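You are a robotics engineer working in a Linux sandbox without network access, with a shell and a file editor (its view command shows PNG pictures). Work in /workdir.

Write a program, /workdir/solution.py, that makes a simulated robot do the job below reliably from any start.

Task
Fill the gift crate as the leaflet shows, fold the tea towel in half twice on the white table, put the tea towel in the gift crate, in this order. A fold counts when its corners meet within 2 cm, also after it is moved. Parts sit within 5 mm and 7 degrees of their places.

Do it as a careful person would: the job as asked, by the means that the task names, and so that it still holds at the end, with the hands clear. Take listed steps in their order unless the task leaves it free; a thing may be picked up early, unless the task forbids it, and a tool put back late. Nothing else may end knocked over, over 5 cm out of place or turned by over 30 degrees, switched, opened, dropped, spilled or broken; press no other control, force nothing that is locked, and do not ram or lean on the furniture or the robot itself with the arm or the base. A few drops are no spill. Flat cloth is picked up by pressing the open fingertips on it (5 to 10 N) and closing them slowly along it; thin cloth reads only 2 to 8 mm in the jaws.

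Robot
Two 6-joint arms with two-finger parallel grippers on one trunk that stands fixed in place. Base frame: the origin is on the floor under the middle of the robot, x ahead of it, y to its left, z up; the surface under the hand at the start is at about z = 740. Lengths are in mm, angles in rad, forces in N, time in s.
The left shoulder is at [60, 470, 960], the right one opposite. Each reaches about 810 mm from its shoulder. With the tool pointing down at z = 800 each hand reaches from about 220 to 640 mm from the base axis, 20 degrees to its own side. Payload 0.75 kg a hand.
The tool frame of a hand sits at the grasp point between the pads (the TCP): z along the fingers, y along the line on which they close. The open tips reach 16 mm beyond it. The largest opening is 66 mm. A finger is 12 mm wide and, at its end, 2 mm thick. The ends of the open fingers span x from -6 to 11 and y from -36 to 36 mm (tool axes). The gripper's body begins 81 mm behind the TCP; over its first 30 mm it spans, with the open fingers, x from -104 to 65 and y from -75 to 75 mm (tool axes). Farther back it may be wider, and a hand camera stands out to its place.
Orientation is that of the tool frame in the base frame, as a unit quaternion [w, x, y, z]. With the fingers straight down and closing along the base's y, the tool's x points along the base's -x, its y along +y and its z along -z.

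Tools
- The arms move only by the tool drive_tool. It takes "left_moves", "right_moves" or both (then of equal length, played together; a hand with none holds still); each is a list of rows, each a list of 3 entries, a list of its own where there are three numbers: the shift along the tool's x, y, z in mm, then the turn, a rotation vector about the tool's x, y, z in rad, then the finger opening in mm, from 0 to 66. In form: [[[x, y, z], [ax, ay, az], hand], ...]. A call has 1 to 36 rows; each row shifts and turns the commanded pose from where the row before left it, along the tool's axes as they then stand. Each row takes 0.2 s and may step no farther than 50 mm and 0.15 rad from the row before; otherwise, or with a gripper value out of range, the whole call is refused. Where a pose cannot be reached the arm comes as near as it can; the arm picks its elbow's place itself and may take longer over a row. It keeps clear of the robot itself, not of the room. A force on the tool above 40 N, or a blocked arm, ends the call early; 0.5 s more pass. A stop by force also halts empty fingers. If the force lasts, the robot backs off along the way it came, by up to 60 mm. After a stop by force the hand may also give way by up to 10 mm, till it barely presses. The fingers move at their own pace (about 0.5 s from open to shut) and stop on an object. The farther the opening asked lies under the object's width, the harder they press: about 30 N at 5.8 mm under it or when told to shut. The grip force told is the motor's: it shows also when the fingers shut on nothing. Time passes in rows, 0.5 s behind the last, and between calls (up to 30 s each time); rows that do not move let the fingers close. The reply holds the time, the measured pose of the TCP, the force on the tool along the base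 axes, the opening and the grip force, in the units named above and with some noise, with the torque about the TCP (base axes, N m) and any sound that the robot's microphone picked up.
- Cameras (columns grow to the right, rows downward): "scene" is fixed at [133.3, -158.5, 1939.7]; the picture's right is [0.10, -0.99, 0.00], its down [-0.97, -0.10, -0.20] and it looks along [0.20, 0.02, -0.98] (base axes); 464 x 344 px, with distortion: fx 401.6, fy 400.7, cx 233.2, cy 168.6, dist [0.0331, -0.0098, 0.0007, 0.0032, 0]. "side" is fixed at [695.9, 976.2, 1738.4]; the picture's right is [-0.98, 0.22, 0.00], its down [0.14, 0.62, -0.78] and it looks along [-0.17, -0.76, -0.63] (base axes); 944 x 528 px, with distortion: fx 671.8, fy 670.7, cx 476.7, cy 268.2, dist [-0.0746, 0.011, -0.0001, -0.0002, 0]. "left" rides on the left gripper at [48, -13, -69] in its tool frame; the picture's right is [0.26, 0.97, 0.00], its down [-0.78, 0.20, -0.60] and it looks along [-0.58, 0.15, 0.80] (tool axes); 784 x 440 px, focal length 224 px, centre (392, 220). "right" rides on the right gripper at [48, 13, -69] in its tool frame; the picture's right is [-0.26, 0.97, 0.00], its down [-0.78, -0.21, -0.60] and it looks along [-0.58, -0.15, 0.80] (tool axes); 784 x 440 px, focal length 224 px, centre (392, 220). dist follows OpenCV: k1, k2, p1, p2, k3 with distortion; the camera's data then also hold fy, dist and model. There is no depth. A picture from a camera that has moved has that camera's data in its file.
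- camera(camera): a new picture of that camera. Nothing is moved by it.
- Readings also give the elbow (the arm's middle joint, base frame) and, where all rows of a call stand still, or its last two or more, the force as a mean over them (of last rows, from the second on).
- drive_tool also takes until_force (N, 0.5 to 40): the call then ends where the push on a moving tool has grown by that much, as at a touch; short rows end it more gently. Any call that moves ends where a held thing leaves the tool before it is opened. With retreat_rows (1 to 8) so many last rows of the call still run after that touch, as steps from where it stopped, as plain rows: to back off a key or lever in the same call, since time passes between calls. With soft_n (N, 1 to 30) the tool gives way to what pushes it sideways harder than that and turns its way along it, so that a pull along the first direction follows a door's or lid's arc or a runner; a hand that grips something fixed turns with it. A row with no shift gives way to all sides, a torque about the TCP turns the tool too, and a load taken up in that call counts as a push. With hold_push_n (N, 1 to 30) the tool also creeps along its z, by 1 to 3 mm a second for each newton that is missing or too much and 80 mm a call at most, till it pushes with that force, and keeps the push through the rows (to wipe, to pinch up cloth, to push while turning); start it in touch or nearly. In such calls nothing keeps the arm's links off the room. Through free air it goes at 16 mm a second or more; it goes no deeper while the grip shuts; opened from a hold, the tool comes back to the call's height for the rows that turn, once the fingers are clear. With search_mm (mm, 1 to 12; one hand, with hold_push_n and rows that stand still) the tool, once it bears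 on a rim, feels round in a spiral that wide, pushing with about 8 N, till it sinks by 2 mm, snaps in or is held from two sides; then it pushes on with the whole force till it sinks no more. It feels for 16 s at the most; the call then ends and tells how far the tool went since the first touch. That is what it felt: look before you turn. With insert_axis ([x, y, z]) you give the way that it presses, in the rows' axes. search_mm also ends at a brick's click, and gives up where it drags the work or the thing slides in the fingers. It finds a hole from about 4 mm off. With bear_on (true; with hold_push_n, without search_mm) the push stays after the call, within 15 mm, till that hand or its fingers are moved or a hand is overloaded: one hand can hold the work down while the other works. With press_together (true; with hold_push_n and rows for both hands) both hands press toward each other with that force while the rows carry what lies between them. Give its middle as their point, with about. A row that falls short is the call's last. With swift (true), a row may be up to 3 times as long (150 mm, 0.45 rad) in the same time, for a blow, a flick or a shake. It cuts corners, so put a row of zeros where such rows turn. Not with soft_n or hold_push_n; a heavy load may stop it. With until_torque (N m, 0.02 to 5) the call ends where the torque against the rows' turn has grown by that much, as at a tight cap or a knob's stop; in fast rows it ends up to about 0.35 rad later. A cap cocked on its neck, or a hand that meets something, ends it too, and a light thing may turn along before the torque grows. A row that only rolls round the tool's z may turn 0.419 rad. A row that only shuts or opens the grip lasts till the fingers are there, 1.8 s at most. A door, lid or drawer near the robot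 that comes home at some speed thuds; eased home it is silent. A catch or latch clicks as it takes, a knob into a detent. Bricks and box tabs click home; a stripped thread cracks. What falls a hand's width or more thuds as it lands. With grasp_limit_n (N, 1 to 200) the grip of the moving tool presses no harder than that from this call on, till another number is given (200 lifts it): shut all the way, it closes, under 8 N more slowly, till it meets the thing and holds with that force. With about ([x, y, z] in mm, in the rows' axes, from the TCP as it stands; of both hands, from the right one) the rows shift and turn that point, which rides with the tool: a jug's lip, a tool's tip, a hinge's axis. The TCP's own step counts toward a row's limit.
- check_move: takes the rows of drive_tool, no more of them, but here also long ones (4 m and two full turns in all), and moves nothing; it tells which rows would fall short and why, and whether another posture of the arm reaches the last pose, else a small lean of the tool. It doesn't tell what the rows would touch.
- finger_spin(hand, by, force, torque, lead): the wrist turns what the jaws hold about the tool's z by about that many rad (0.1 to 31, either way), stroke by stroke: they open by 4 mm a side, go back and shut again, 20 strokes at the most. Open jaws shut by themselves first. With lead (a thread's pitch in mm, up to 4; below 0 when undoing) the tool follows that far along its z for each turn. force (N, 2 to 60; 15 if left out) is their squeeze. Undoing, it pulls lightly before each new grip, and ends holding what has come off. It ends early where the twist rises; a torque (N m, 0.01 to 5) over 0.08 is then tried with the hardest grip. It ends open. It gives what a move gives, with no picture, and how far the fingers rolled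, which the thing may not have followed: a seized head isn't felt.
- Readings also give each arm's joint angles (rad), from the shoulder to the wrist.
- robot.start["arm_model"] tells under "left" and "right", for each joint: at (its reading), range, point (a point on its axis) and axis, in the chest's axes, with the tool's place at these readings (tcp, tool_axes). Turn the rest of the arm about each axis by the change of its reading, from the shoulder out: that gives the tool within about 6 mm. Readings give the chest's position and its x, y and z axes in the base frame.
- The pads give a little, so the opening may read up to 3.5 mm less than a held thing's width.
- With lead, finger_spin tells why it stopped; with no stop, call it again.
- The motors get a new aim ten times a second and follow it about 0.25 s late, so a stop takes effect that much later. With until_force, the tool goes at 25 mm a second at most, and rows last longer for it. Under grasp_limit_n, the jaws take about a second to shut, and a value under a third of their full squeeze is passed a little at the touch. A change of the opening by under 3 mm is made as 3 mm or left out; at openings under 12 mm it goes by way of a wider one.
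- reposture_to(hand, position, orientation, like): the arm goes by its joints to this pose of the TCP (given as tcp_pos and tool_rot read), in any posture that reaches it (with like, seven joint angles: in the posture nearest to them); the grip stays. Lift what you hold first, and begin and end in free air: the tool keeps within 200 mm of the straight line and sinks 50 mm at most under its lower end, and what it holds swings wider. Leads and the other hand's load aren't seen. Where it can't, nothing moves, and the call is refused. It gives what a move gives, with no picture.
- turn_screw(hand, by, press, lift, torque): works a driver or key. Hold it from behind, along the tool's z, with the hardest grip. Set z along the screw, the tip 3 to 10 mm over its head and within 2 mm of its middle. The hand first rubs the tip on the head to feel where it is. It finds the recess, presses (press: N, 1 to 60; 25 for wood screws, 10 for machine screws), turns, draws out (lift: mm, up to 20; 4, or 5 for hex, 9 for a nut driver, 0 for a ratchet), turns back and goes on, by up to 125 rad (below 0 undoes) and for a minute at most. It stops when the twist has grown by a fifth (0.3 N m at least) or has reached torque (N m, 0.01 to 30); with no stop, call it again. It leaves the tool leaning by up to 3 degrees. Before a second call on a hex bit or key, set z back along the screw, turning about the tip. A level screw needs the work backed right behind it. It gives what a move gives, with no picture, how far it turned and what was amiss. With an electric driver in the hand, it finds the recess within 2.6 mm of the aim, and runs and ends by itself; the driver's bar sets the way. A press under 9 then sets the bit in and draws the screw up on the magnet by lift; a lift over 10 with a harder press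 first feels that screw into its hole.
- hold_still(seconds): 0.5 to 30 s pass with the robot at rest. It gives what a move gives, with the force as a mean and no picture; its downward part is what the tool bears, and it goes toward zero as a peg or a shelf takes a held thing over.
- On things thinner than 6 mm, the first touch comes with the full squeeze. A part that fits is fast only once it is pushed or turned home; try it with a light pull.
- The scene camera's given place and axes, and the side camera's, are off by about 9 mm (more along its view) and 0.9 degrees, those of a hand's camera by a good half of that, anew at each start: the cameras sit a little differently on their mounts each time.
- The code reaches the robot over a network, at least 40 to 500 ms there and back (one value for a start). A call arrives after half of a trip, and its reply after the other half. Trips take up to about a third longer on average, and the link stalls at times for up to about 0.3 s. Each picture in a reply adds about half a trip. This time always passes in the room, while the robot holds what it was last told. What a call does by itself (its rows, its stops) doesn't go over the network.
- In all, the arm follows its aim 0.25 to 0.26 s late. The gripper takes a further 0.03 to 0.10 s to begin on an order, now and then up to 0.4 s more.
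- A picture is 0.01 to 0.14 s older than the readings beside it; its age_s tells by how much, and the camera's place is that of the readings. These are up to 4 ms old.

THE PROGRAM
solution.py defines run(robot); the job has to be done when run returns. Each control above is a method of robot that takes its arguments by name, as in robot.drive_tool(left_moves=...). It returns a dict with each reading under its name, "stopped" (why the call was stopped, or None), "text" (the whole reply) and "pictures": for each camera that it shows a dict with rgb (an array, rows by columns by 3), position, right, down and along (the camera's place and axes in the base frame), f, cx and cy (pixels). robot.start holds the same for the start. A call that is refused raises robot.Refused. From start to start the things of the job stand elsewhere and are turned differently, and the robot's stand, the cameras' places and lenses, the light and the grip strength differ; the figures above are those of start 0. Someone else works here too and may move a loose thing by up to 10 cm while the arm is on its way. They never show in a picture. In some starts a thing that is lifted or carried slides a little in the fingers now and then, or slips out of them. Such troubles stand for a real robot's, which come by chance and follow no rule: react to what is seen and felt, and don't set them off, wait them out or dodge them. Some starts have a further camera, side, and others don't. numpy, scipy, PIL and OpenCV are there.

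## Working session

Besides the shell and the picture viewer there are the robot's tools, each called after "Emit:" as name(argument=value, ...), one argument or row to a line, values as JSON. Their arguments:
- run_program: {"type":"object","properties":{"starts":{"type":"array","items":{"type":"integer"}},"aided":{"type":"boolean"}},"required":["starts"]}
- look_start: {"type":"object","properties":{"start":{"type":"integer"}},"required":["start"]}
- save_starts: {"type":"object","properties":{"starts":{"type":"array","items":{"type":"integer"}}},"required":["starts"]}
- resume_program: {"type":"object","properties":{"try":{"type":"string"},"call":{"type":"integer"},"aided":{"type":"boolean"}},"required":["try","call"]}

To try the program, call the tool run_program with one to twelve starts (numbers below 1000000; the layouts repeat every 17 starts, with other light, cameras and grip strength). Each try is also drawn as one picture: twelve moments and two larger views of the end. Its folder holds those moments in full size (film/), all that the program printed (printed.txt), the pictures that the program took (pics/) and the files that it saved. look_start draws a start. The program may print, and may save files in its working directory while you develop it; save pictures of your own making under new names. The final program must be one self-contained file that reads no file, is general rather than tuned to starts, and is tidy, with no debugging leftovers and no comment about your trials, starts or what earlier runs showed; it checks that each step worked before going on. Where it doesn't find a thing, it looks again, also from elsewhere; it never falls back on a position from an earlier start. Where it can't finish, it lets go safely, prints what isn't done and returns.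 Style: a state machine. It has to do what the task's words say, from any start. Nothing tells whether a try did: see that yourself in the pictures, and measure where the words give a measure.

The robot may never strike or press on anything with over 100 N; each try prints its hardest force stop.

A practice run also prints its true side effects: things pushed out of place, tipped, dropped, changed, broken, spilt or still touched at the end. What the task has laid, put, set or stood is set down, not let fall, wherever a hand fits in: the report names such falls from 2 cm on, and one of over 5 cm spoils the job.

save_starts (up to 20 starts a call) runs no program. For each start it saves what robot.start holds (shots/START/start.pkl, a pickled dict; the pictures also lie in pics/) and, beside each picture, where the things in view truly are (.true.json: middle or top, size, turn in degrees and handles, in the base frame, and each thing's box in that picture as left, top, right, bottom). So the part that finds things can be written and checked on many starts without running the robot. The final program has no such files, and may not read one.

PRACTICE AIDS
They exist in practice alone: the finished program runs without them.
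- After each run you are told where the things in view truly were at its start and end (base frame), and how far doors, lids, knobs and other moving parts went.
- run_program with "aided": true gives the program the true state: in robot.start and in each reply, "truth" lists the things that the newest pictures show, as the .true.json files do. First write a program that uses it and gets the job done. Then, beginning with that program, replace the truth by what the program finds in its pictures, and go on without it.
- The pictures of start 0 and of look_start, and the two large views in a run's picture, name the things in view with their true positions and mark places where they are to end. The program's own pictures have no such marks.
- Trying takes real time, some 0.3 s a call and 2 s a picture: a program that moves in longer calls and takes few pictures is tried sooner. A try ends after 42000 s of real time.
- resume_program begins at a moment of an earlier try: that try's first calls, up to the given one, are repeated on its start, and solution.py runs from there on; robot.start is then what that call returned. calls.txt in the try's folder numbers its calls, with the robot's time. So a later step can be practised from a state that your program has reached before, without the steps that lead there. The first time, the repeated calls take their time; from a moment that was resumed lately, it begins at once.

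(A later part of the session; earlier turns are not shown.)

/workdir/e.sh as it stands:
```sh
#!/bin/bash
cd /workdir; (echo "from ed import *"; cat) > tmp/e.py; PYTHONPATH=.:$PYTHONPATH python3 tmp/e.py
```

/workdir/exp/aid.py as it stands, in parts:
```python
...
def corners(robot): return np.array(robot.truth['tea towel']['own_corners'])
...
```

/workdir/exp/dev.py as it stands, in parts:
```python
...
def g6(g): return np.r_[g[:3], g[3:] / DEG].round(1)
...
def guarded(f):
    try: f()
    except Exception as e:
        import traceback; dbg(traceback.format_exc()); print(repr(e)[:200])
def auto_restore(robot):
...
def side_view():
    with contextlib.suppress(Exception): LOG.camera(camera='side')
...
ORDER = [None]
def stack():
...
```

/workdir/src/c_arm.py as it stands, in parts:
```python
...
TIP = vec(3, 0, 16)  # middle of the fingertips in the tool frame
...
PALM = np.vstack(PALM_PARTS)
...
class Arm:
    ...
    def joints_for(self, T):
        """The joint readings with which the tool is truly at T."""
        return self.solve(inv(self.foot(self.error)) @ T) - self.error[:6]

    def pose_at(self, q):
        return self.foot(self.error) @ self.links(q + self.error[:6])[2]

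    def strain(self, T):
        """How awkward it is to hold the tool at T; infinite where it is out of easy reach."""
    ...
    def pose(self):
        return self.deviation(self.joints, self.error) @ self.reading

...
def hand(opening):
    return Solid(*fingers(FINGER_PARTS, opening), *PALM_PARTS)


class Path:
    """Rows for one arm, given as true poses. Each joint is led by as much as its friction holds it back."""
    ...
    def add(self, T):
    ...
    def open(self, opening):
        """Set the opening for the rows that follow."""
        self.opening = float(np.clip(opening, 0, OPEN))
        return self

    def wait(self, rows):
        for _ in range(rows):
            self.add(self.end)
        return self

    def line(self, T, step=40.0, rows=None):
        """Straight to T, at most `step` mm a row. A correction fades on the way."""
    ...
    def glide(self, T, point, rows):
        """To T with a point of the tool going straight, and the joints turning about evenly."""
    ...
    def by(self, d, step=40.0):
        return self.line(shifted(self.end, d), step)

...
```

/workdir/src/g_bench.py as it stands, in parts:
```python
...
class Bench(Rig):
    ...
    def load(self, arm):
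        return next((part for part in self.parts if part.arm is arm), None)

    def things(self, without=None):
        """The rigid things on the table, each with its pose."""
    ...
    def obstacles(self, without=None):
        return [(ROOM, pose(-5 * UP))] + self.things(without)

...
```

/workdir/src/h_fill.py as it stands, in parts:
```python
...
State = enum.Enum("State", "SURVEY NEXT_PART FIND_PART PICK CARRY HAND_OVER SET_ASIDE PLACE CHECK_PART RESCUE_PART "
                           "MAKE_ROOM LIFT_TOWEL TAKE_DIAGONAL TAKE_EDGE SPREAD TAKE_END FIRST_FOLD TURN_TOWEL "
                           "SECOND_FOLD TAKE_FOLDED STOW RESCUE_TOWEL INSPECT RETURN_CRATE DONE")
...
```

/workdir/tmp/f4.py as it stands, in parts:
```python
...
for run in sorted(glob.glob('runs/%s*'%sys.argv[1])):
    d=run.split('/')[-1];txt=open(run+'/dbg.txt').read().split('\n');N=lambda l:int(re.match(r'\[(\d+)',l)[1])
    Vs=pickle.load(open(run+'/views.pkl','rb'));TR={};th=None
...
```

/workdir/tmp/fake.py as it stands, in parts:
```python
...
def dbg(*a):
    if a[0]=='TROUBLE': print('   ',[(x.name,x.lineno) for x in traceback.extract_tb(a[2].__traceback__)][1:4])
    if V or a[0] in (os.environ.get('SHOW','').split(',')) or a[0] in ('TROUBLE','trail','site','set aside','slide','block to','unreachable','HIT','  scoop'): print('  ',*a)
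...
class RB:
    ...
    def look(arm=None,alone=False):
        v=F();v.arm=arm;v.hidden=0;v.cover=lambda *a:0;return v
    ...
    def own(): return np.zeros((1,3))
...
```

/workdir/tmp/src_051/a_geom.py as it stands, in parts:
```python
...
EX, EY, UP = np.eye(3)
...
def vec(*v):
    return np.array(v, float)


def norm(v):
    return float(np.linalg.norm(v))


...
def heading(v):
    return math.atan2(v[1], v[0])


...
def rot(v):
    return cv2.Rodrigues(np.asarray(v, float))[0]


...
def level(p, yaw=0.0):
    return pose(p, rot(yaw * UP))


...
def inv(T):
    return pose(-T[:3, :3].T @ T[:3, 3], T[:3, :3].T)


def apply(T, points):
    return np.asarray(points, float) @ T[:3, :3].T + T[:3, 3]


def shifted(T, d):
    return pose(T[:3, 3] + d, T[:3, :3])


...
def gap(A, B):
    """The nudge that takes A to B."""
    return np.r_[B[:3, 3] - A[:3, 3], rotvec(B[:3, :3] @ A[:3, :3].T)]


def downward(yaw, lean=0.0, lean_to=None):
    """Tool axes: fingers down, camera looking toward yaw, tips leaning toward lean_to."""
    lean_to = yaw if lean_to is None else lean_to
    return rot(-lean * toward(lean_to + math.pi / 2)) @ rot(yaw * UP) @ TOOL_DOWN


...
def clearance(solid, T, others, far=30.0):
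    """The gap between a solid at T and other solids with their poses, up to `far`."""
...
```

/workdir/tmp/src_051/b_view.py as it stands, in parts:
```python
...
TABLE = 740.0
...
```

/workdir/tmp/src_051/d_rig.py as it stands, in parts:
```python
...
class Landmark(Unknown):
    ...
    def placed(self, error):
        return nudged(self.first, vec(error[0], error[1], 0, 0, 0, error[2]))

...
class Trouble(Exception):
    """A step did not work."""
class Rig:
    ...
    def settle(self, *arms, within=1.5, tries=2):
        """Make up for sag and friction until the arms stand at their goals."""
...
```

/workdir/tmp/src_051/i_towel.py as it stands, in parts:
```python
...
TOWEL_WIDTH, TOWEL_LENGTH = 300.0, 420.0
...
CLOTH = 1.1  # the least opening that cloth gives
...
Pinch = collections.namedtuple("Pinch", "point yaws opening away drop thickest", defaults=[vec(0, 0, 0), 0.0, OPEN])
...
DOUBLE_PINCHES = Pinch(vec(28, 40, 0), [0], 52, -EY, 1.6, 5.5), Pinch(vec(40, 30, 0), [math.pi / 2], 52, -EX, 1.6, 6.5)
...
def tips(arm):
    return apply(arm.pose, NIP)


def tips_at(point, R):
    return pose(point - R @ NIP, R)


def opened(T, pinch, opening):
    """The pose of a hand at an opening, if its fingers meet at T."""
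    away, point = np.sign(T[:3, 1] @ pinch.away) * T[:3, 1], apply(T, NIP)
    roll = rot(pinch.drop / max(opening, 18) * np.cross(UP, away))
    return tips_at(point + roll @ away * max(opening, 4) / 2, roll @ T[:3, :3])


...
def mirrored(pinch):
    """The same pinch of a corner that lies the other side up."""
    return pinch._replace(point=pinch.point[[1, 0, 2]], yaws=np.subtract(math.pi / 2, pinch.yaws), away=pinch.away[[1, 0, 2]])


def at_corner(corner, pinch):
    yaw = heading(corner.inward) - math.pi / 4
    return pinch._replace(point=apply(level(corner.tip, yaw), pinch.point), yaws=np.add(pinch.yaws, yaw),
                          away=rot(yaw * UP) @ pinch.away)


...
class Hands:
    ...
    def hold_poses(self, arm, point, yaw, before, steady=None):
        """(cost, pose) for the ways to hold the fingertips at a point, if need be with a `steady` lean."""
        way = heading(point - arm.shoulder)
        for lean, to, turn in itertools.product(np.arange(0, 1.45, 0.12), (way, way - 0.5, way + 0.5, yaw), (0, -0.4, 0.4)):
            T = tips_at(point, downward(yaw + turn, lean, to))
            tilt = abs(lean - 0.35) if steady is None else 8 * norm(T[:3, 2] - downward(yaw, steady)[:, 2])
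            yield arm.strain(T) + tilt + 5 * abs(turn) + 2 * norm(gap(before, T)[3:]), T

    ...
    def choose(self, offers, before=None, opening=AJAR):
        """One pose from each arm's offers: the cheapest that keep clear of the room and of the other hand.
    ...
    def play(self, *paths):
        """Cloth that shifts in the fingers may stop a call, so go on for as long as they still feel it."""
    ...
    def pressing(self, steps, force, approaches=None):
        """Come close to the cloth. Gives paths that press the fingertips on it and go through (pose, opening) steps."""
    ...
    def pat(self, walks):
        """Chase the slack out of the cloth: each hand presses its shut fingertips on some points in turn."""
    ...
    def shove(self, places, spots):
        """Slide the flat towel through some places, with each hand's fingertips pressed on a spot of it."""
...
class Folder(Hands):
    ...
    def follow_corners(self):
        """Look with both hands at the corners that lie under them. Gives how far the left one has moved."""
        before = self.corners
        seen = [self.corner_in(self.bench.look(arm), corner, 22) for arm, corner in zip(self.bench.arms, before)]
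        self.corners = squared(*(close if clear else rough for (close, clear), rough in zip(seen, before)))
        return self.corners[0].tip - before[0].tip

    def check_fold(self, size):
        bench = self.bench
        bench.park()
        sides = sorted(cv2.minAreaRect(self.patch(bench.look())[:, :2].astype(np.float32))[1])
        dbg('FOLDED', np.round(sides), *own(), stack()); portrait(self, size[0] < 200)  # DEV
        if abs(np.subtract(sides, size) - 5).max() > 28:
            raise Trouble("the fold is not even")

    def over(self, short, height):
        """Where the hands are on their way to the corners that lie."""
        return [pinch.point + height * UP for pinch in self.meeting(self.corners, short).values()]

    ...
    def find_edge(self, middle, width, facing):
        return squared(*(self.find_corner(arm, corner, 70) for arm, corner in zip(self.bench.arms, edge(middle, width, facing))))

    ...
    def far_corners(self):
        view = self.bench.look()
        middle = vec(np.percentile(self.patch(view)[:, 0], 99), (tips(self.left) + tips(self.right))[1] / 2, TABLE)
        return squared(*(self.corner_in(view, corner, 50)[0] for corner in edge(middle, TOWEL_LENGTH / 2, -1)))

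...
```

```bash
cd /workdir && sed -n 1,140p src/a_geom.py | grep -n "def \|^[A-Z]" ; grep -n "def downward" -A8 src/*.py; grep -n "def overhead" -A14 src/*.py; grep -n "def route" -A45 src/f_plan.py; grep -n "STAND\b\|^ROOM" src/e_models.py src/f_plan.py; cat tmp/fake.py | head -120
```

```text
24:DEG = math.pi / 180
25:EX, EY, UP = np.eye(3)
26:TOOL_DOWN = np.diag([-1.0, 1.0, -1.0])
29:def vec(*v):
33:def norm(v):
37:def unit(v):
42:def wrap(angle, period=2 * math.pi):
46:def ramp(x, zero, one):
50:def heading(v):
54:def toward(angle):
58:def at_height(p, z):
62:def rot(v):
66:def rotvec(R):
70:def pose(p=(0, 0, 0), R=np.eye(3)):
76:def level(p, yaw=0.0):
80:def twist(x):
84:def inv(T):
88:def apply(T, points):
92:def shifted(T, d):
96:def nudged(T, x):
101:def gap(A, B):
106:def downward(yaw, lean=0.0, lean_to=None):
112:def tool_yaw(T):
118:def box(lo, hi):
122:def cylinder(radius, low, high, sides=16):
127:def ellipsoid(radii, height):
132:def pieces(a, b, length):
src/a_geom.py:106:def downward(yaw, lean=0.0, lean_to=None):
src/a_geom.py-107-    """Tool axes: fingers down, camera looking toward yaw, tips leaning toward lean_to."""
src/a_geom.py-108-    lean_to = yaw if lean_to is None else lean_to
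src/a_geom.py-109-    return rot(-lean * toward(lean_to + math.pi / 2)) @ rot(yaw * UP) @ TOOL_DOWN
src/a_geom.py-110-
src/a_geom.py-111-
src/a_geom.py-112-def tool_yaw(T):
src/a_geom.py-113-    """The yaw that `downward` takes to give these axes."""
src/a_geom.py-114-    R = T[:3, :3] @ TOOL_DOWN
src/f_plan.py:201:def overhead(arm, point, height):
src/f_plan.py-202-    """A pose from which the hand's camera looks straight down on a point, with the fingers out of the way."""
src/f_plan.py-203-    options, way = [], heading(point - arm.shoulder)
src/f_plan.py-204-    for yaw, lean in itertools.product(np.arange(-6, 7) * 0.4, np.arange(-0.3, 0.8, 0.1)):
src/f_plan.py-205-        R = downward(way + yaw, lean, way)
src/f_plan.py-206-        T = pose(point + height * UP - R @ arm.camera[:3, 3], R)
src/f_plan.py-207-        options.append((arm.strain(T) + 30 * (R[2, 0] - 0.24) ** 2 + 3 * R[2, 1] ** 2, T))
src/f_plan.py-208-    cost, T = cheapest(options)
src/f_plan.py-209-    return T if cost < 9 else gaze(arm, point, height)
src/f_plan.py-210-
src/f_plan.py-211-
src/f_plan.py-212-def gaze(arm, point, distance, yaw=0.0, lean=0.25):
src/f_plan.py-213-    """A pose from which the hand's camera sees a point past the fingers; yaw counts from the arm's own way."""
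src/f_plan.py-214-    options, way = [], heading(point - arm.shoulder)
src/f_plan.py-215-    for more_lean, less_yaw in itertools.product((0, 0.15, -0.15, 0.3, 0.45, 0.6, 0.75), (1, 0.5, 0)):
162:def route(arm, T, opening, load, obstacles):
163-    """A path to T, lifted as far as is needed to pass the obstacles. `load` is the part in the hand."""
164-    shape = hand(round(max(arm.width, opening)))
165-
166-    def room(tool):
167-        carried = [(shape, tool)] + ([] if load is None else [(load.model, tool @ load.in_hand)])
168-        return np.array([min(clearance(*body, [obstacle], 22) for body in carried) for obstacle in obstacles])
169-
170-    def raised(tool, z):
171-        inward = unit(at_height(arm.shoulder - tool[:3, 3], 0))
172-        lifted = [shifted(tool, (z - tool[2, 3]) * (UP + slope * inward)) for slope in (0, 0.4, 1)]
173-        return next((above for above in lifted if z > tool[2, 3] and arm.strain(above) < math.inf), tool)
174-    start = arm.goal
175-    enough, options = np.minimum(room(start), room(T)) - 2, []
176-    for lift in (0, 25, 50, 85, 130, 200):
177-        z = min(start[2, 3], T[2, 3]) + lift
178-        stops = [start, raised(start, z), raised(T, z), T]
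179-        least = np.min([room(tool) for A, B in zip(stops, stops[1:]) for tool in arm.between(A, B, 30)], 0)
180-        lack = (np.maximum(enough - least, 0) * (1 + 9 * ramp(least, 12, 0))).sum()
181-        options.append((lack + lift / 12, stops))
182-        if lack < 2:
183-            break
184-    dbg('  route', arm.side, [round(o[0]) for o in options]) if len(options) > 1 else 0  # DEV
185-    stops, path = cheapest(options)[1], Path(arm).open(opening)
186-    for A, B in zip(stops, stops[1:]):
187-        if A is not B:
188-            path.swing(B, 100 if load is None else 60)
189-    return path
190-
191-
192-def side_look(arm, tool, obstacles):
193-    """A pose from which the hand's camera sees what lies between the fingertips at `tool` from one side."""
194-    def cost(T):
195-        return arm.strain(T) + 20 * ramp(clearance(hand(OPEN), T, obstacles), 25, 5)
196-    poses = [backed(tool @ pose(TIP, rot(angle * EX)) @ pose(-TIP), 95) for angle in (-0.55, 0.55)]
197-    least, T = cheapest((cost(T), T) for T in poses)
198-    return T if least < 12 else None
199-
200-
201-def overhead(arm, point, height):
202-    """A pose from which the hand's camera looks straight down on a point, with the fingers out of the way."""
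203-    options, way = [], heading(point - arm.shoulder)
204-    for yaw, lean in itertools.product(np.arange(-6, 7) * 0.4, np.arange(-0.3, 0.8, 0.1)):
205-        R = downward(way + yaw, lean, way)
206-        T = pose(point + height * UP - R @ arm.camera[:3, 3], R)
207-        options.append((arm.strain(T) + 30 * (R[2, 0] - 0.24) ** 2 + 3 * R[2, 1] ** 2, T))
src/f_plan.py:77:ROOM = Solid(box((100, -1100, 600), (900, 600, TABLE)), box((-200, -800, 600), (160, 800, 852)),
src/f_plan.py:79:STAND = Solid(box((-200, -800, 600), (165, 800, 865)))
"dry run of the whole job against a kinematic stand-in (no pictures): tests planning and code paths"
exec(open('exp/v2.py').read()); exec(open('exp/dev.py').read())
import time,traceback,sys,os
LAY=pickle.load(open('tmp/lay.pkl','rb'));LF=pickle.load(open('tmp/leaf.pkl','rb'))
LF[1]=dict(centre=(779,146,873),yaw=-90);LF[10]=dict(centre=(737,65,873),yaw=-87)
V='-v' in sys.argv
def dbg(*a):
    if a[0]=='TROUBLE': print('   ',[(x.name,x.lineno) for x in traceback.extract_tb(a[2].__traceback__)][1:4])
    if V or a[0] in (os.environ.get('SHOW','').split(',')) or a[0] in ('TROUBLE','trail','site','set aside','slide','block to','unreachable','HIT','  scoop'): print('  ',*a)
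def checkpoint(j): dbg('==',j.state.name)
gaps=seat_err=stack=lambda *a:0
class F: pass
class RB:
    Refused=type("R",(Exception,),{})
    truth={}
    def camera(s,camera): pass
import os
if os.environ.get('EXP'): exec(open(os.environ['EXP']).read())
def go(s):
    global LOG,own
    LOG=r=RB();r.start,th=load(0);job=Job(r);b=job.bench;l=LAY[s];th=load(s)[1];r.truth={'tea towel':0};r.rows=0
    def run(*paths,**o):
        n=max((len(p.rows) for p in paths),default=0);r.rows+=n+4;worst=99
        for i in range(n):
            for p in paths:
                if not p.rows: continue
                a=p.arm;old=a.command;a.command,a.opening,a.aim,a.trim,a.play=p.rows[min(i,len(p.rows)-1)];a.joints=a.aim;a.reading=a.links(a.aim)[2]
                g=gap(old,a.command);assert norm(g[:3])<150 and norm(g[3:])<.45,g
                a.width=max(a.opening,r.w.get(a,8 if job.state.name in('MAKE_ROOM','RETURN_CRATE') else 2))
                c=clearance(hand(round(a.width)),a.pose,b.things(job.packer.part)+[(hand(round(b.other(a).width)),b.other(a).pose),(ROOM,pose(-12*UP))],5)
                worst=min(worst,c)
                if c<0 and V: print('     hit',a.side,i,n,round(c),a.pose[:3,3].round(),[k for k,o in enumerate(b.things(job.packer.part)+[(hand(round(b.other(a).width)),b.other(a).pose)]) if clearance(hand(round(a.width)),a.pose,[o],5)<0])
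        if worst<-3.5: dbg('HIT',job.state.name,round(worst),job.packer.part and job.packer.part.name)
    r.w={};b.run=run
    def look(arm=None,alone=False):
        v=F();v.arm=arm;v.hidden=0;v.cover=lambda *a:0;return v
    b.look=look;b.check_load=b.look_at_crate=b.follow_crate=lambda *a:None
    ci=job.packer.close_in
    def close_in(arm,part,grip,*a): r.w[arm]=grip.width;return ci(arm,part,grip,*a)
    job.packer.close_in=close_in;job.packer.sight=lambda arm,part,belief,m:belief
    pd=job.packer.put_down
    def put_down(*a): pd(*a);r.w={}
    job.packer.put_down=put_down
    def cp(*a): r.w={};return True
    job.packer.seated=cp;job.packer.sighting=lambda *a:(0,0)
    b.marks[CRATE]=b.survey.landmark(l['C']);t=LF[s];b.fixtures={HOLDER:l['H'],LEAFLET:level(at_height(t['centre'],740),(t['yaw']+90)*DEG)@pose((-96,0,0)),BLOCK:l['B']}
    t=th['white table_top']['top'];b.edges=(t[0]-310,t[1]+445);c=np.array(th['tea towel']['corners']);c[:,2]=740;b.heap=[(Solid(np.vstack([c,(c+c.mean(0))/2+55*UP])),pose())]
    for p in b.parts: p.pose=l['B']@IN_BLOCK if p.name=='divider' else l['H']@IN_HOLDER[p.name] if p.name in IN_HOLDER else l[p.name]
    f=job.folder
    def patch(v):
        n=job.state.name;S=f.site
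        if n=='LIFT_TOWEL': return np.vstack([c,c*.9+.1*c.mean(0)])
        if n=='TAKE_EDGE': return np.array([S+(5,35,0),S+(5,140,0)])
        if n=='SECOND_FOLD' and f.yaws: X=tips(b.left)[0]+210;return np.array([(X,S[1],740),(X,S[1]+100,740)])
        if n=='SPREAD': return np.array([S+(5,0,0),S+(5,100,0)])
        if n=='STOW': return np.array([k.tip+75*EX for k in f.corners])
        return np.array([k.tip+d*EX for k in f.corners for d in (0,210 if n=='FIRST_FOLD' else 150)])
    f.patch=patch;b.towel_points=lambda v,area=None,*a,**k:np.zeros((1,3)) if area is None else np.tile(np.r_[np.mean(area,0),745],(400,1))
    def own(): return np.zeros((1,3))
    f.corner_in=lambda v,e,r=0:(e,True)
    f.lowest_in=lambda a,g:((a.pose@a.seat)[:3,3],tips(b.other(a))+(30,-20,-(380+10*(s%8))))
    job.state=State.NEXT_PART
    if '-t' in sys.argv:
        for p in b.parts: p.packed=True
    if '-l' in sys.argv:
        rng=np.random.default_rng(s);np0=job.packer.next_part;job.make_room=lambda:State.DONE
        def nxt():
            st=np0();p=job.packer.part
            while p is not None:
                T=level((rng.uniform(290,620),rng.uniform(-450,-0) if 'jar' in p.name else rng.uniform(-300,330),740),rng.uniform(0,6.28))@p.model.lying
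                if at_floor(b.free_space(b.things(p)+b.heap),apply(T,p.model.points)).min()>3: p.pose=T;print('  >',p.name,apply(T,p.model.high*UP/2)[:2].round(),round(heading(T[:3,2])/DEG),round(time.time()-t0));break
            return st
        job.packer.next_part=nxt
        def resc(): p=job.packer.part;p.arm=None;p.packed=True;r.w={};job.mishaps.clear();[setattr(a,'width',66) for a in b.arms];return State.NEXT_PART
        job.packer.rescue_part=resc
    b.park();t0=time.time()
    try: job.run()
    except Exception: print(traceback.format_exc(limit=-3))
    print(s,job.state.name,'sim',r.rows//5,'cpu',round(time.time()-t0),flush=True)
for s in [int(a) for a in sys.argv[1:] if a[0]!='-'] or range(17): go(s)
```

```bash
cd /workdir && grep -H "== TURN_TOWEL\|^\[.*site \|FOLDED" runs/054_*/dbg.txt | sed -E 's/\[ *-?[0-9]+\. +-?[0-9]+\. +-?[0-9]+\. *\] ?//g; s/runs\///; s/\/dbg.txt//' | cut -c1-150; for r in runs/054_*; do echo -n "$r: "; ls $r/im | grep -c side; done; cat exp/res.py; cat exp/full.py; cat build.sh; EXP= python tmp/fake.py -t 2>&1 | grep site
```

```text
054_start170:[278 326s] site 235.76 -348.39
054_start170:[407 544s] FOLDED [211. 301.] left (6, -2, 2) right (-5, 10, 1)
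054_start170:[419 559s] == TURN_TOWEL
054_start171:[293 379s] site 297.95 -89.76
054_start171:[406 583s] FOLDED [207. 300.] left (-1, 4, 1) right (-4, 3, 2)
054_start171:[418 607s] == TURN_TOWEL
054_start172:[295 335s] site 222.38 -200.81
054_start172:[388 488s] FOLDED [209. 305.] left (-14, -2, -1) right (-9, 3, 4)
054_start172:[400 508s] == TURN_TOWEL
054_start173:[386 440s] site 351.05 -217.19
054_start173:[482 598s] FOLDED [214. 301.] left (0, 0, 2) right (14, -1, 3)
054_start173:[494 621s] == TURN_TOWEL
054_start175:[397 448s] site 279.12 -48.19
054_start175:[600 772s] FOLDED [212. 304.] left (2, 1, 1) right (0, 1, 2)
054_start175:[612 791s] == TURN_TOWEL
054_start177:[302 402s] site 239.9 -73.3
054_start177:[417 625s] FOLDED [210. 303.] left (-4, 2, 2) right (-2, 3, 2)
054_start177:[429 647s] == TURN_TOWEL
054_start178:[287 318s] site 236.03 -167.14
054_start178:[391 490s] FOLDED [198. 303.] left (2, -5, 1) right (2, 1, 3)
054_start178:[403 507s] == TURN_TOWEL
054_start181:[333 440s] site 299.61 -60.25
054_start181:[442 644s] FOLDED [208. 303.] left (-7, 1, 2) right (-7, 16, 5)
054_start181:[454 666s] == TURN_TOWEL
054_start182:[313 436s] site 263.66 -113.8
054_start185:[384 499s] site 246.25 -19.67
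054_start185:[590 862s] FOLDED [212. 303.] left (-6, -2, 1) right (-7, -1, 2)
054_start185:[602 881s] == TURN_TOWEL
054_start186:[314 487s] site 236.57 -145.71
054_start186:[418 702s] FOLDED [213. 300.] left (-6, 3, 2) right (-5, 0, 2)
054_start186:[430 728s] == TURN_TOWEL
runs/054_start170: 10
runs/054_start171: 10
runs/054_start172: 10
runs/054_start173: 10
runs/054_start174: 1
runs/054_start175: 10
runs/054_start177: 12
runs/054_start178: 10
runs/054_start181: 10
runs/054_start182: 1
runs/054_start185: 12
runs/054_start186: 10

def run(robot):
    guarded(lambda: auto_restore(robot).run())

import os
DROP = {137: 'divider', 140: 'spoon', 143: 'dipper', 146: 'yellow jar'}.get(int((os.getcwd().split('start') + ['0'])[1] or 0))
_take = Packer.take
def take(self, part, arm, grip, T):
    global DROP
    _take(self, part, arm, grip, T)
    if part.name == DROP:
        DROP = None; b = self.bench
        b.move(Path(arm).by(vec(-30, -70 * arm.outward, 10))); b.move(Path(arm).open(30).wait(3).open(0).wait(1)); dbg('DROPPED')
Packer.take = take
_give_up = Job.give_up
def run(robot):
    def go():
        job = Job(robot)
        def give_up(reason):
            dbg('GIVE UP', reason)
            p = job.packer.part
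            if p is None or job.state is State.SURVEY: return _give_up(job, reason)
            with contextlib.suppress(Trouble):
                if p.arm: job.packer.put_away(p)
            p.arm, p.packed, job.state = None, True, State.NEXT_PART; job.run()
        job.give_up = give_up
        job.run()
    guarded(go)
#!/bin/bash
# build.sh -> final solution (drops lines marked "# DEV"); build.sh exp/a.py ... -> dev build with logger
cd /workdir
if [ $# -eq 0 ]; then cat src/*.py | grep -v '# DEV$' > solution.py; else cat src/*.py exp/dev.py "$@" exp/logger.py > solution.py; fi
python3 -c "import solution"
   site [ 260. -100.  740.] 233.96179403673304 -341.6990864880413
   site [310.   0. 740.] 298.0430782746449 -94.22158969733016
   site [310. -10. 740.] 240.0970188405698 -194.43938694502762
   site [310.   0. 740.] 349.51920611726615 -220.69908648804127
   site [260.   0. 740.] 330.72346017060266 -130.22158969733016
   site [260.   0. 740.] 275.61755403508494 -42.82630230142172
   site [310.  20. 740.] 292.55130680806974 -200.36534668857013
   site [310. -50. 740.] 238.07324303790153 -73.82630230142175
   site [260.   0. 740.] 237.12513973109267 -165.25411422364186
   site [260.  10. 740.] 279.8799160431912 -206.78432442968247
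   site [260.   0. 740.] 253.04161366200364 -230.9143913683593
   site [310.   0. 740.] 291.64340880890296 -59.43938694502759
   site [260.   0. 740.] 262.29502666195737 -119.04637030747472
   site [260.  60. 740.] 259.60699527595995 -159.69908648804127
   site [310.  10. 740.] 247.72655748719683 -209.69908648804125
   site [260.   0. 740.] 247.34526096760368 -20.925361219674613
   site [260. -20. 740.] 236.6301000857985 -144.69908648804125
```

```bash
cd /workdir && cat > exp/x1.py <<'E'

import os
K = int((os.getcwd().split('start') + ['0'])[1] or 0)
SIDEWAYS = np.array([[-1.0, 0, 0], [0, 0, -1], [0, -1, 0]])
CLAMP = vec(28, -20, 0)
ARCH = Pinch(vec(56, -56, 0), [math.pi / 2], 66, -EX, 1.6)
CHORD = 24


def wedge(frame, point, opening=0.0, roll=0.0):
    """The pose of a hand that points into a frame's left side as flat as it can, with its lower fingertip at a point."""
    for pitch in np.arange(0.3, 1, 0.015):
        R = frame[:3, :3] @ rot(pitch * EX) @ SIDEWAYS @ rot(-roll * UP)
        T = pose(apply(frame, point) - R @ (TIP - np.sign(R[2, 1]) * opening / 2 * EY), R)
        if apply(T, PALM)[:, 2].min() > TABLE + 9:
            break
    return T


def note(self, frame, *words, cams=None):
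    b = self.bench
    [b.look(a) for a in cams or b.arms]
    C = apply(inv(frame), own() + (3, -2, 0))
    dbg(*words, [a.width for a in b.arms], *[g6(gap(a.goal, a.pose))[:3] for a in b.arms], *[tuple(int(x) for x in c.round()) for c in (C[list(ORDER[0])] if ORDER[0] and len(C) == 4 else C)], stack())


def clamp_corners(self):
    bench, left, right = self.bench, self.left, self.right
    frame = self.placed(0)
    frame[:3, 3] = self.corners[0].tip
    arch = ARCH._replace(point=apply(frame, ARCH.point), yaws=np.add(ARCH.yaws, heading(frame[:3, 0])), away=-frame[:3, 0])
    crown = ARCH.point[0] - CHORD / 2 - 2
    beside, inside = (wedge(frame, (crown, y, 4), 60) for y in (16, CLAMP[1]))
    bench.go(left, shifted(beside, 40 * UP + 30 * frame[:3, 1]), 60)
    goal = tips_at(arch.point + 4.5 * UP, downward(arch.yaws[0], 0.55))
    dbg('  strain', left.strain(beside), left.strain(inside), right.strain(goal), clearance(hand(60), inside, [(hand(CHORD), opened(goal, arch, CHORD))], 60), clearance(hand(60), beside, self.bench.things(), 60))
    steps = [(opened(goal, arch, opening), opening) for opening in np.linspace(arch.opening, CHORD, 11)]
    bench.go(right, shifted(steps[0][0], 55 * UP), arch.opening)
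    self.play(*self.pressing({right: steps}, 7.0))
    self.play(Path(left).line(shifted(beside, 6 * UP), 16))
    bench.settle(left, tries=1)
    note(self, frame, 'ARCH'); side_view()
    self.play(Path(left).line(beside, 6).line(inside, 6))
    note(self, frame, 'INSIDE')
    path = Path(left)
    for opening in (50, 40, 30, 21, 13, 0):
        path.open(opening).add(wedge(frame, (crown, CLAMP[1], 20 - opening / 4), opening))
    self.play(path.wait(1))
    note(self, frame, 'CLAMPED')
    self.play(Path(right).open(CHORD + 14).line(shifted(opened(goal, arch, CHORD + 14), 6 * UP), 8).by(-60 * goal[:3, 2], 20))
    self.play(Path(left).line(wedge(frame, CLAMP + (3, 0, 22)), 8))
    note(self, frame, 'FREED')
    if left.width < CLOTH:
        raise Trouble("the fingers do not catch it")
    self.yaws[left] = 0
    for extra in (0, 3, 6):
        pinch = DOUBLE_PINCHES[1]
        self.pinches[right] = pinch._replace(point=pinch.point + extra * (vec(1, 1, 0) - pinch.away), opening=pinch.opening + extra)
        self.pinch({right: at_corner(self.corners[1], self.pinches[right])})
        if right in self.yaws:
            return
    raise Trouble("the fingers do not catch it")


def turn_towel(self):
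    pivot, middle = self.site + 130 * EX, vec(max(self.site[0] - 5, 278) + TOWEL_WIDTH / 2, *self.site[1:])
    places = [self.placed(TOWEL_LENGTH / 2), level(pivot, -0.4), level(pivot, -1.1)]
    for _ in range(3):
        self.shove([*places, level(middle, -1.5)], [vec(-70, 90, 4), vec(70, -90, 4)])
        self.corners = self.find_edge(middle - TOWEL_WIDTH / 2 * EX, TOWEL_LENGTH / 2, 1)
        places = [self.placed(TOWEL_WIDTH) @ level((0, 0, 0), -math.pi / 2)]
        if min(corner.tip[0] for corner in self.corners) > 255 and abs(heading(places[0][:3, 1])) < 0.25:
            break
    return State.SECOND_FOLD


def turn_over(self, *stops, step=12):
    """Each stop: how far short of the corners, how high, and how far the left hand has rolled."""
    left, right = self.bench.arms
    paths = [Path(left), Path(right)]
    for short, height, roll in stops:
        facing = np.sign(self.corners[0].inward[0])
        frame = level(self.corners[0].tip, heading(self.placed(0)[:3, 0] * facing))
        T = wedge(frame, ((CLAMP[0] + short) * facing, CLAMP[1], height), 0, roll)
        point = self.over(short, height)[1]
        offers = {left: [(left.strain(T), T)], right: self.hold_poses(right, point, self.yaws[right], paths[1].end, 0.3)}
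        glide(paths, self.choose(offers, [path.end for path in paths], 4), step)
    dbg('  over', left.strain(T), min(apply(left.pose_at(r[2]), PALM)[:, 2].min() for r in paths[0].rows) - TABLE, left.joints_for(T).round(2))
    self.play(*paths)
    return frame


def second_fold(self):
    bench, left, right = self.bench, self.left, self.right
    clamp_corners(self)
    frame = turn_over(self, (-30, 40, 0.2), (-75, 110, 1.0))
    note(self, frame, 'RAISED'); side_view()
    self.corners = self.far_corners()
    dbg('F2 dist', [round(norm((c.tip - tips(a))[:2])) for a, c in zip(self.bench.arms, self.corners)])
    pinch = mirrored(self.pinches[right])
    bite = np.clip(252 - norm((self.corners[1].tip - tips(right))[:2]), 22, 55)
    self.pinches[right] = pinch._replace(point=pinch.point - (bite + pinch.point @ pinch.away) * pinch.away)
    frame = turn_over(self, (115, 108, 1.7), (52, 62, 2.5))
    note(self, frame, 'OVER')
    frame = turn_over(self, (16, 28, 3.0))
    self.follow_corners()
    note(self, frame, 'HOVER', cams=[None])
    for _ in range(2):
        frame = turn_over(self, (0, 13, math.pi), step=7)
        bench.settle(left, right, tries=1)
        slid = self.follow_corners()
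        note(self, frame, 'SET', slid, cams=[None])
        if norm(slid) < 4:
            break
    ahead, self.yaws = frame[:3, 0], {}
    self.play(Path(right).by(-4 * UP).open(30).by(10 * ahead, 7).by(18 * ahead + 14 * UP, 9).by(55 * UP, 20))
    note(self, frame, 'RIGHT OFF', cams=[left])
    out = frame[:3, 1]
    self.play(Path(left).open(14).line(shifted(left.goal, 2 * UP), rows=2).by(36 * out, 6).by(40 * out + 50 * UP, 20))
    note(self, frame, 'LEFT OFF')
    corner = self.corners[1]
    self.pat({right: [corner.tip + along * ahead + 25 * corner.inward for along in range(-60, -10, 12)]})
    self.check_fold((TOWEL_WIDTH / 2, TOWEL_LENGTH / 2))
    return State.TAKE_FOLDED
Folder.turn_towel, Folder.second_fold = turn_towel, second_fold
E
cat > exp/res.py <<'E'

def run(robot):
    def go():
        job = auto_restore(robot); ORDER[0] = None
        import glob
        for l in open(glob.glob('/workdir/runs/054_start%d/dbg.txt' % K)[0]):
            if 'F1 order' in l: ORDER[0] = [int(x) for x in l.split()[-4:]]
        job.folder.take_folded = job.folder.rescue_towel = lambda: State.DONE
        job.run()
    guarded(go)
E
EXP=exp/x1.py SHOW='  strain,  over' python tmp/fake.py -t 8 2>&1 | tail -20
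```

```text
   site [260.   0. 740.] 237.12513973109267 -165.25411422364186
   slide [  0.   -69.75   0.  ] -102.0 None
   HIT MAKE_ROOM -4 None
   slide [0. 4. 0.] -102.0 None
     strain 1.027269121722359 1.0769803519273409 0.4227472994781932 11.205303818634187 25.409300768988025
    [('second_fold', 96), ('turn_over', 87), ('choose', 154)]
   TROUBLE SECOND_FOLD the hands cannot get there
     strain 1.027269121722359 1.0769803519273409 0.4227472994781932 11.205303818634187 25.409300768988025
    [('second_fold', 96), ('turn_over', 87), ('choose', 154)]
   TROUBLE SECOND_FOLD the hands cannot get there
     strain 1.027269121722359 1.0769803519273409 0.4227472994781932 11.205303818634187 25.409300768988025
    [('second_fold', 96), ('turn_over', 87), ('choose', 154)]
   TROUBLE SECOND_FOLD the hands cannot get there
   slide [ 0.   73.75  0.  ] -102.0 None
   slide [ 0.   73.75  0.  ] -102.0 None
   slide [ 0.   73.75  0.  ] -102.0 None
   slide [ 0.   73.75  0.  ] -102.0 None
Stopped, because in step SECOND_FOLD the hands cannot get there. Not done: the towel is not folded and in the crate; the crate is not back in its place.
8 SECOND_FOLD sim 672 cpu 19
```

```bash
cd /workdir && ./e.sh <<'E'
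sub('exp/x1.py',"        offers = {left:","        dbg('  over', short, left.strain(T), left.joints_for(T).round(2), T[:3, 3].round(), [round(clearance(hand(4), T, [o], 30)) for o in self.obstacles()])\n        offers = {left:")
E
EXP=exp/x1.py SHOW='  strain,  over' python tmp/fake.py -t 8 2>&1 | head -14; python - <<'E'
import pickle;s=pickle.load(open('/workdir/shots/0/start.pkl','rb'));print(s['arm_model']['left']['range'])
E
```

```text
   site [260.   0. 740.] 237.12513973109267 -165.25411422364186
   slide [  0.   -69.75   0.  ] -102.0 None
   HIT MAKE_ROOM -4 None
   slide [0. 4. 0.] -102.0 None
     strain 1.027269121722359 1.0769803519273409 0.4227472994781932 11.205303818634187 25.409300768988025
     over -30 1.222318951366439 [-0.72  0.63  2.29 -2.19  0.99  1.18] [279. 100. 786.] [30, 30, 30, 30, 30, 30, 30, 30, 30, 30, 30, 30, 30]
     over -75 1.3353140952030722 [-0.8   0.45  2.48 -2.31  1.12  0.4 ] [233. 101. 852.] [10, -8, 30, 30, 30, 30, 30, 30, 30, 30, 30, 30, 30]
    [('second_fold', 97), ('turn_over', 88), ('choose', 154)]
   TROUBLE SECOND_FOLD the hands cannot get there
     strain 1.027269121722359 1.0769803519273409 0.4227472994781932 11.205303818634187 25.409300768988025
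     over -30 1.222318951366439 [-0.72  0.63  2.29 -2.19  0.99  1.18] [279. 100. 786.] [30, 30, 30, 30, 30, 30, 30, 30, 30, 30, 30, 30, 30]
     over -75 1.3353140952030722 [-0.8   0.45  2.48 -2.31  1.12  0.4 ] [233. 101. 852.] [10, -8, 30, 30, 30, 30, 30, 30, 30, 30, 30, 30, 30]
    [('second_fold', 97), ('turn_over', 88), ('choose', 154)]
   TROUBLE SECOND_FOLD the hands cannot get there
[[-3.05433, 3.05433], [-1.81514, 1.22173], [0.0, 0.0], [0.03491, 3.10669], [-3.05433, 3.05433], [-1.8326, 2.19911], [-3.05433, 3.05433]]
```

```bash
cd /workdir && ./e.sh <<'E'
sub('exp/x1.py',"(-30, 40, 0.2), (-75, 110, 1.0)","(-25, 45, 0.25), (-42, 112, 0.9)")
sub('exp/x1.py',"        dbg('  over', short, left.strain(T), left.joints_for(T).round(2), T[:3, 3].round(), [round(clearance(hand(4), T, [o], 30)) for o in self.obstacles()])\n","        dbg('  stop', short, left.strain(T), left.joints_for(T).round(2), T[:3, 3].round(), round(clearance(hand(4), T, self.obstacles(), 30)))\n")
sub('tmp/fake.py',"X=tips(b.left)[0]+210","X=tips(b.left)[0]+215")
E
EXP=exp/x1.py SHOW='  strain,  over,  stop' python tmp/fake.py -t 8 2>&1 | head -24;  EXP=exp/x1.py SHOW='  strain' python tmp/fake.py -t 0 1 2 7 13 15 2>&1 | grep -v "slide\|MAKE_ROOM\|RETURN"
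```

```text
   site [260.   0. 740.] 237.12513973109267 -165.25411422364186
   slide [  0.   -69.75   0.  ] -102.0 None
   HIT MAKE_ROOM -4 None
   slide [0. 4. 0.] -102.0 None
     strain 1.027269121722359 1.0769803519273409 0.4227472994781932 11.205303818634187 25.409300768988025
     stop -25 1.203185095357825 [-0.7   0.64  2.28 -2.18  1.02  1.12] [284. 100. 791.] 27
     stop -42 1.2015056269229405 [-0.71  0.47  2.39 -2.19  1.09  0.43] [266. 101. 854.] 21
     over 1.2015056269229405 9.087692067082571 [-0.71  0.47  2.39 -2.19  1.09  0.43]
     stop 115 0.9907558092071022 [-0.57  0.55  2.2  -1.99  1.08 -0.51] [333. 105. 850.] 30
     stop 52 0.9324215867999026 [-0.48  0.76  1.95 -1.89  1.1  -1.36] [393. 105. 805.] 7
    [('second_fold', 104), ('turn_over', 88), ('choose', 154)]
   TROUBLE SECOND_FOLD the hands cannot get there
     strain 1.027269121722359 1.0769803519273409 0.4227472994781932 11.205303818634187 25.409300768988025
     stop -25 1.203185095357825 [-0.7   0.64  2.28 -2.18  1.02  1.12] [284. 100. 791.] 27
     stop -42 1.2015056269229405 [-0.71  0.47  2.39 -2.19  1.09  0.43] [266. 101. 854.] 21
     over 1.2015056269229405 9.087692067082571 [-0.71  0.47  2.39 -2.19  1.09  0.43]
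     stop 115 0.9907558092071022 [-0.57  0.55  2.2  -1.99  1.08 -0.51] [333. 105. 850.] 30
     stop 52 0.9324215867999026 [-0.48  0.76  1.95 -1.89  1.1  -1.36] [393. 105. 805.] 7
    [('second_fold', 104), ('turn_over', 88), ('choose', 154)]
   TROUBLE SECOND_FOLD the hands cannot get there
     strain 1.027269121722359 1.0769803519273409 0.4227472994781932 11.205303818634187 25.409300768988025
     stop -25 1.203185095357825 [-0.7   0.64  2.28 -2.18  1.02  1.12] [284. 100. 791.] 27
     stop -42 1.2015056269229405 [-0.71  0.47  2.39 -2.19  1.09  0.43] [266. 101. 854.] 21
     over 1.2015056269229405 9.087692067082571 [-0.71  0.47  2.39 -2.19  1.09  0.43]
   site [ 260. -100.  740.] 233.96179403673304 -341.6990864880413
     strain 1.1223781940591055 1.1206848287185223 0.9502646675218549 11.205303818634196 55.14950546303277
The crate is filled, and the folded towel lies in it.
0 DONE sim 268 cpu 8
   site [310.   0. 740.] 298.0430782746449 -94.22158969733016
     strain 0.9331880560914874 0.9770043711753381 0.2515287439286653 11.205303818634185 44.06731107125012
The crate is filled, and the folded towel lies in it.
1 DONE sim 317 cpu 8
   site [310. -10. 740.] 240.0970188405698 -194.43938694502762
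     strain 0.9468631376559684 0.9864137921230244 0.2992036118830137 11.205303818634187 26.30030324196494
The crate is filled, and the folded towel lies in it.
2 DONE sim 298 cpu 8
   site [310. -50. 740.] 238.07324303790153 -73.82630230142175
     strain 0.9898241510572405 1.0109504375971947 0.4898978393258693 11.205303818634196 28.004966752062824
    [('second_fold', 104), ('turn_over', 88), ('choose', 154)]
   TROUBLE SECOND_FOLD the hands cannot get there
     strain 0.9898241510572405 1.0109504375971947 0.4898978393258693 11.205303818634196 28.004966752062824
    [('second_fold', 104), ('turn_over', 88), ('choose', 154)]
   TROUBLE SECOND_FOLD the hands cannot get there
     strain 0.9898241510572405 1.0109504375971947 0.4898978393258693 11.205303818634196 28.004966752062824
    [('second_fold', 104), ('turn_over', 88), ('choose', 154)]
   TROUBLE SECOND_FOLD the hands cannot get there
Stopped, because in step SECOND_FOLD the hands cannot get there. Not done: the towel is not folded and in the crate; the crate is not back in its place.
7 SECOND_FOLD sim 691 cpu 21
   site [260.  60. 740.] 259.60699527595995 -159.69908648804127
     strain 0.9102848175874829 0.9853020022401476 0.5306280205621078 11.205303818634196 28.565699785625213
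The crate is filled, and the folded towel lies in it.
13 DONE sim 270 cpu 8
   site [260.   0. 740.] 247.34526096760368 -20.925361219674613
     strain 1.027269121722359 1.0769803519273409 0.4227472994781932 11.205303818634187 19.06854652738062
The crate is filled, and the folded towel lies in it.
15 DONE sim 333 cpu 7
```

```bash
cd /workdir && cat tmp/cm.py | head -30; python tmp/cm.py 2>&1 | tail -40; grep -n "def handover" -A28 src/f_plan.py
```

```text
exec(open('exp/v2.py').read())
D=pickle.load(open('runs/029_start0/cm.pkl','rb'));st=load(0)[0];L=Arm('left',st)
names=['f1','f2','f3','f4','rail','hous','cam','wrist'];H=hand(66);S=[Solid(p) for p in H.parts]
res=[];body=[]
for PL,PR,t in D:
    m=re.search(r"\(row (\d+): ([^;]*);",t)
    k=int(m[1])-1 if m else len(PL);why=m[2] if m else 'ok'
    if PR is not None:
        if 'other arm' not in why or k<2: continue
        T=PL[k];c=sorted((clearance(a,T,[(b,PR[0])],200),names[i],names[j]) for i,a in enumerate(S) for j,b in enumerate(S))
        res.append((round(c[0][0]),c[0][1]+'-'+c[0][2]))
    else: body.append((why[-10:],PL[min(k,len(PL)-1)][:3,3].round().astype(int).tolist(),round(clearance(H,PL[min(k,len(PL)-1)],[(STAND,pose())],200))))
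print(len(res));print(sorted(res)[::-1][:50]);print(np.percentile([r[0] for r in res],[0,10,25,50,75,90]))
print(sorted([b for b in body if 'body' in b[0]],key=lambda b:b[1][2]*1000+b[1][1]))
123
[(13, 'hous-wrist'), (2, 'hous-wrist'), (1, 'hous-wrist'), (-5, 'hous-wrist'), (-5, 'hous-wrist'), (-5, 'hous-wrist'), (-7, 'rail-wrist'), (-7, 'hous-wrist'), (-7, 'hous-wrist'), (-7, 'hous-wrist'), (-8, 'hous-wrist'), (-9, 'wrist-hous'), (-9, 'rail-rail'), (-9, 'hous-wrist'), (-9, 'hous-wrist'), (-9, 'hous-wrist'), (-9, 'hous-wrist'), (-10, 'hous-wrist'), (-10, 'hous-wrist'), (-10, 'hous-rail'), (-11, 'hous-wrist'), (-11, 'hous-wrist'), (-11, 'hous-wrist'), (-11, 'hous-wrist'), (-11, 'hous-wrist'), (-12, 'wrist-rail'), (-12, 'wrist-hous'), (-12, 'rail-f4'), (-12, 'hous-wrist'), (-12, 'hous-wrist'), (-12, 'hous-wrist'), (-12, 'hous-wrist'), (-12, 'hous-wrist'), (-12, 'hous-wrist'), (-12, 'hous-wrist'), (-13, 'rail-rail'), (-13, 'hous-wrist'), (-13, 'hous-wrist'), (-13, 'hous-rail'), (-13, 'hous-cam'), (-14, 'wrist-wrist'), (-14, 'rail-wrist'), (-14, 'rail-rail'), (-14, 'rail-f4'), (-14, 'rail-f3'), (-14, 'rail-cam'), (-14, 'hous-wrist'), (-14, 'hous-wrist'), (-14, 'hous-wrist'), (-14, 'hous-wrist')]
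[-32. -25. -20. -15. -12.  -9.]
[("bot's body", [254, -77, 760], 0), ("bot's body", [286, -76, 760], -3), ("bot's body", [254, -75, 760], 0), ("bot's body", [238, -61, 760], -2), ("bot's body", [246, -30, 760], 1), ("bot's body", [254, -12, 760], 9), ("bot's body", [270, 7, 760], -13), ("bot's body", [246, 15, 760], 4), ("bot's body", [238, 58, 760], -4), ("bot's body", [246, 76, 760], 9), ("bot's body", [286, 114, 760], -2), ("bot's body", [262, 121, 760], -3), ("bot's body", [254, 148, 760], -11), ("bot's body", [270, 155, 760], 0), ("bot's body", [246, 156, 760], 3), ("bot's body", [262, 166, 760], 0), ("bot's body", [270, 179, 760], -10), ("bot's body", [238, 184, 760], -2), ("bot's body", [230, 194, 760], -5), ("bot's body", [262, 272, 760], -3), ("bot's body", [278, 276, 760], -7), ("bot's body", [262, 291, 760], -5), ("bot's body", [246, 343, 760], 4), ("bot's body", [206, 355, 900], 9)]
149:def handover(part, giver, picks, taker, placings):
150-    """The cheapest (cost, pick, placing, meeting pose, turn) that joins a pick with a placing."""
151-    best = (math.inf, None)
152-    pairs = sorted(itertools.product(picks, placings), key=lambda pair: pair[0][0] + pair[1][0])
153-    for pick, placing in pairs:
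154-        if pick[0] + placing[0] + 1.5 >= best[0]:
155-            break
156-        if norm(apply(pick[1].tool, TIP) - apply(placing[1].tool, TIP)) > 25:
157-            cost, T, turn = meeting(part, giver, pick[1], taker, placing[1])
158-            best = cheapest([best, (cost + pick[0] + placing[0], pick, placing, T, turn)])
159-    return best
160-
161-
162-def route(arm, T, opening, load, obstacles):
163-    """A path to T, lifted as far as is needed to pass the obstacles. `load` is the part in the hand."""
164-    shape = hand(round(max(arm.width, opening)))
165-
166-    def room(tool):
167-        carried = [(shape, tool)] + ([] if load is None else [(load.model, tool @ load.in_hand)])
168-        return np.array([min(clearance(*body, [obstacle], 22) for body in carried) for obstacle in obstacles])
169-
170-    def raised(tool, z):
171-        inward = unit(at_height(arm.shoulder - tool[:3, 3], 0))
172-        lifted = [shifted(tool, (z - tool[2, 3]) * (UP + slope * inward)) for slope in (0, 0.4, 1)]
173-        return next((above for above in lifted if z > tool[2, 3] and arm.strain(above) < math.inf), tool)
174-    start = arm.goal
175-    enough, options = np.minimum(room(start), room(T)) - 2, []
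176-    for lift in (0, 25, 50, 85, 130, 200):
177-        z = min(start[2, 3], T[2, 3]) + lift
```

```bash
cd /workdir && ./e.sh <<'E'
sub('exp/x1.py',"def wedge(frame, point, opening=0.0, roll=0.0):","def wedge(self, frame, point, opening=0.0, roll=0.0):")
sub('exp/x1.py',"        if apply(T, PALM)[:, 2].min() > TABLE + 9:","        if apply(T, PALM)[:, 2].min() > TABLE + 9 and clearance(hand(opening), T, self.bench.things(), 16) > 15:")
E
sed -i -E 's/([ (])wedge\(frame/\1wedge(self, frame/g' exp/x1.py; sed -i 's/ARCH = Pinch(vec(56, -56, 0)/ARCH = Pinch(vec(56, -58, 0)/' exp/x1.py
EXP=exp/x1.py SHOW='  strain' python tmp/fake.py -t 7 8 2>&1 | grep -v "slide\|MAKE_ROOM\|RETURN"; ./build.sh exp/x1.py exp/res.py; sed -n 400,405p runs/054_start178/calls.txt | cut -c1-100
```

```text
   site [310. -50. 740.] 238.07324303790153 -73.82630230142175
     strain 0.9898241510572405 1.0109504375971947 0.49895494301296467 11.184120144176187 28.004966752062824
The crate is filled, and the folded towel lies in it.
7 DONE sim 331 cpu 8
   site [260.   0. 740.] 237.12513973109267 -165.25411422364186
     strain 1.027269121722359 1.0769803519273409 0.43523989449530454 11.18412014417619 25.409300768988025
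The crate is filled, and the folded towel lies in it.
8 DONE sim 302 cpu 8
400 502.8 s camera
401 504.2 s drive_tool
402 504.2 s camera
403 507.1 s drive_tool
404 510.1 s drive_tool
405 513.5 s drive_tool
```

Emit:
resume_program(
  try="054_start178",
  call=403,
  aided=true,
)

```text
start 178: the program ran to its end; ended at 560 s after 41 calls; force stops 0; side effects: tea towel is still touched; picture: runs/055_start178/film.png
truly, at the start (base frame, mm): gift crate middle [439.0, -323.0, 760.0], turned -102.0 degrees; crate divider middle [429.0, 268.0, 767.0], turned -168.0 degrees; rhubarb sauce jar middle [585.0, -69.0, 768.0], turned -98.0 degrees; chia jam jar middle [735.0, -275.0, 768.0], turned -9.0 degrees; maple syrup jar middle [658.0, -400.0, 768.0], turned -178.0 degrees; chutney jar middle [446.0, -74.0, 768.0], turned 105.0 degrees; jam spoon middle [613.0, 380.0, 804.0], turned -100.0 degrees; syrup dipper middle [603.0, 325.0, 800.0], turned -100.0 degrees; tea towel middle [423.0, 112.0, 761.0], its own corners [[527.0, 140.0, 741.0], [464.0, 181.0, 741.0], [304.0, 34.0, 741.0], [395.0, 124.0, 776.0]], 19% lying open; white table top [530.0, 0.0, 740.0], turned 90.0 degrees; gift crate top [410.0, -317.0, 746.0], turned 78.0 degrees; slotted block middle [429.0, 268.0, 749.0], turned -78.0 degrees; gift crate leaflet middle [734.0, 36.0, 873.0], turned -90.0 degrees
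truly, at the end (base frame, mm): gift crate middle [434.0, -388.0, 760.0], turned -100.0 degrees; crate divider middle [500.0, -401.0, 767.0], turned 80.0 degrees; rhubarb sauce jar middle [543.0, -337.0, 774.0], turned -126.0 degrees; chia jam jar middle [534.0, -395.0, 774.0], turned 101.0 degrees; maple syrup jar middle [525.0, -447.0, 774.0], turned -143.0 degrees; chutney jar middle [516.0, -502.0, 774.0], turned 6.0 degrees; jam spoon middle [537.0, -296.0, 798.0], turned -99.0 degrees; syrup dipper middle [565.0, -304.0, 795.0], turned 19.0 degrees; tea towel middle [409.0, 12.0, 748.0], its own corners [[250.0, 70.0, 741.0], [543.0, 122.0, 742.0], [538.0, 122.0, 743.0], [255.0, 88.0, 756.0]], 44% lying open; white table top [530.0, 0.0, 740.0], turned 90.0 degrees; gift crate top [404.0, -383.0, 746.0], turned 80.0 degrees; slotted block middle [429.0, 268.0, 749.0], turned -78.0 degrees; spoon holder middle [606.0, 353.0, 760.0], turned -100.0 degrees; gift crate leaflet middle [734.0, 36.0, 873.0], turned -90.0 degrees
truly, parts that move: door lever turns from 0 (shut) to 40 (open) degrees: -0 at the start, -0 to -0 on the way, -0 at the end
began 02:23:32
The crate is filled, and the folded towel lies in it.
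ended 02:26:22 real 170 cpu 4 sim 559.9
```

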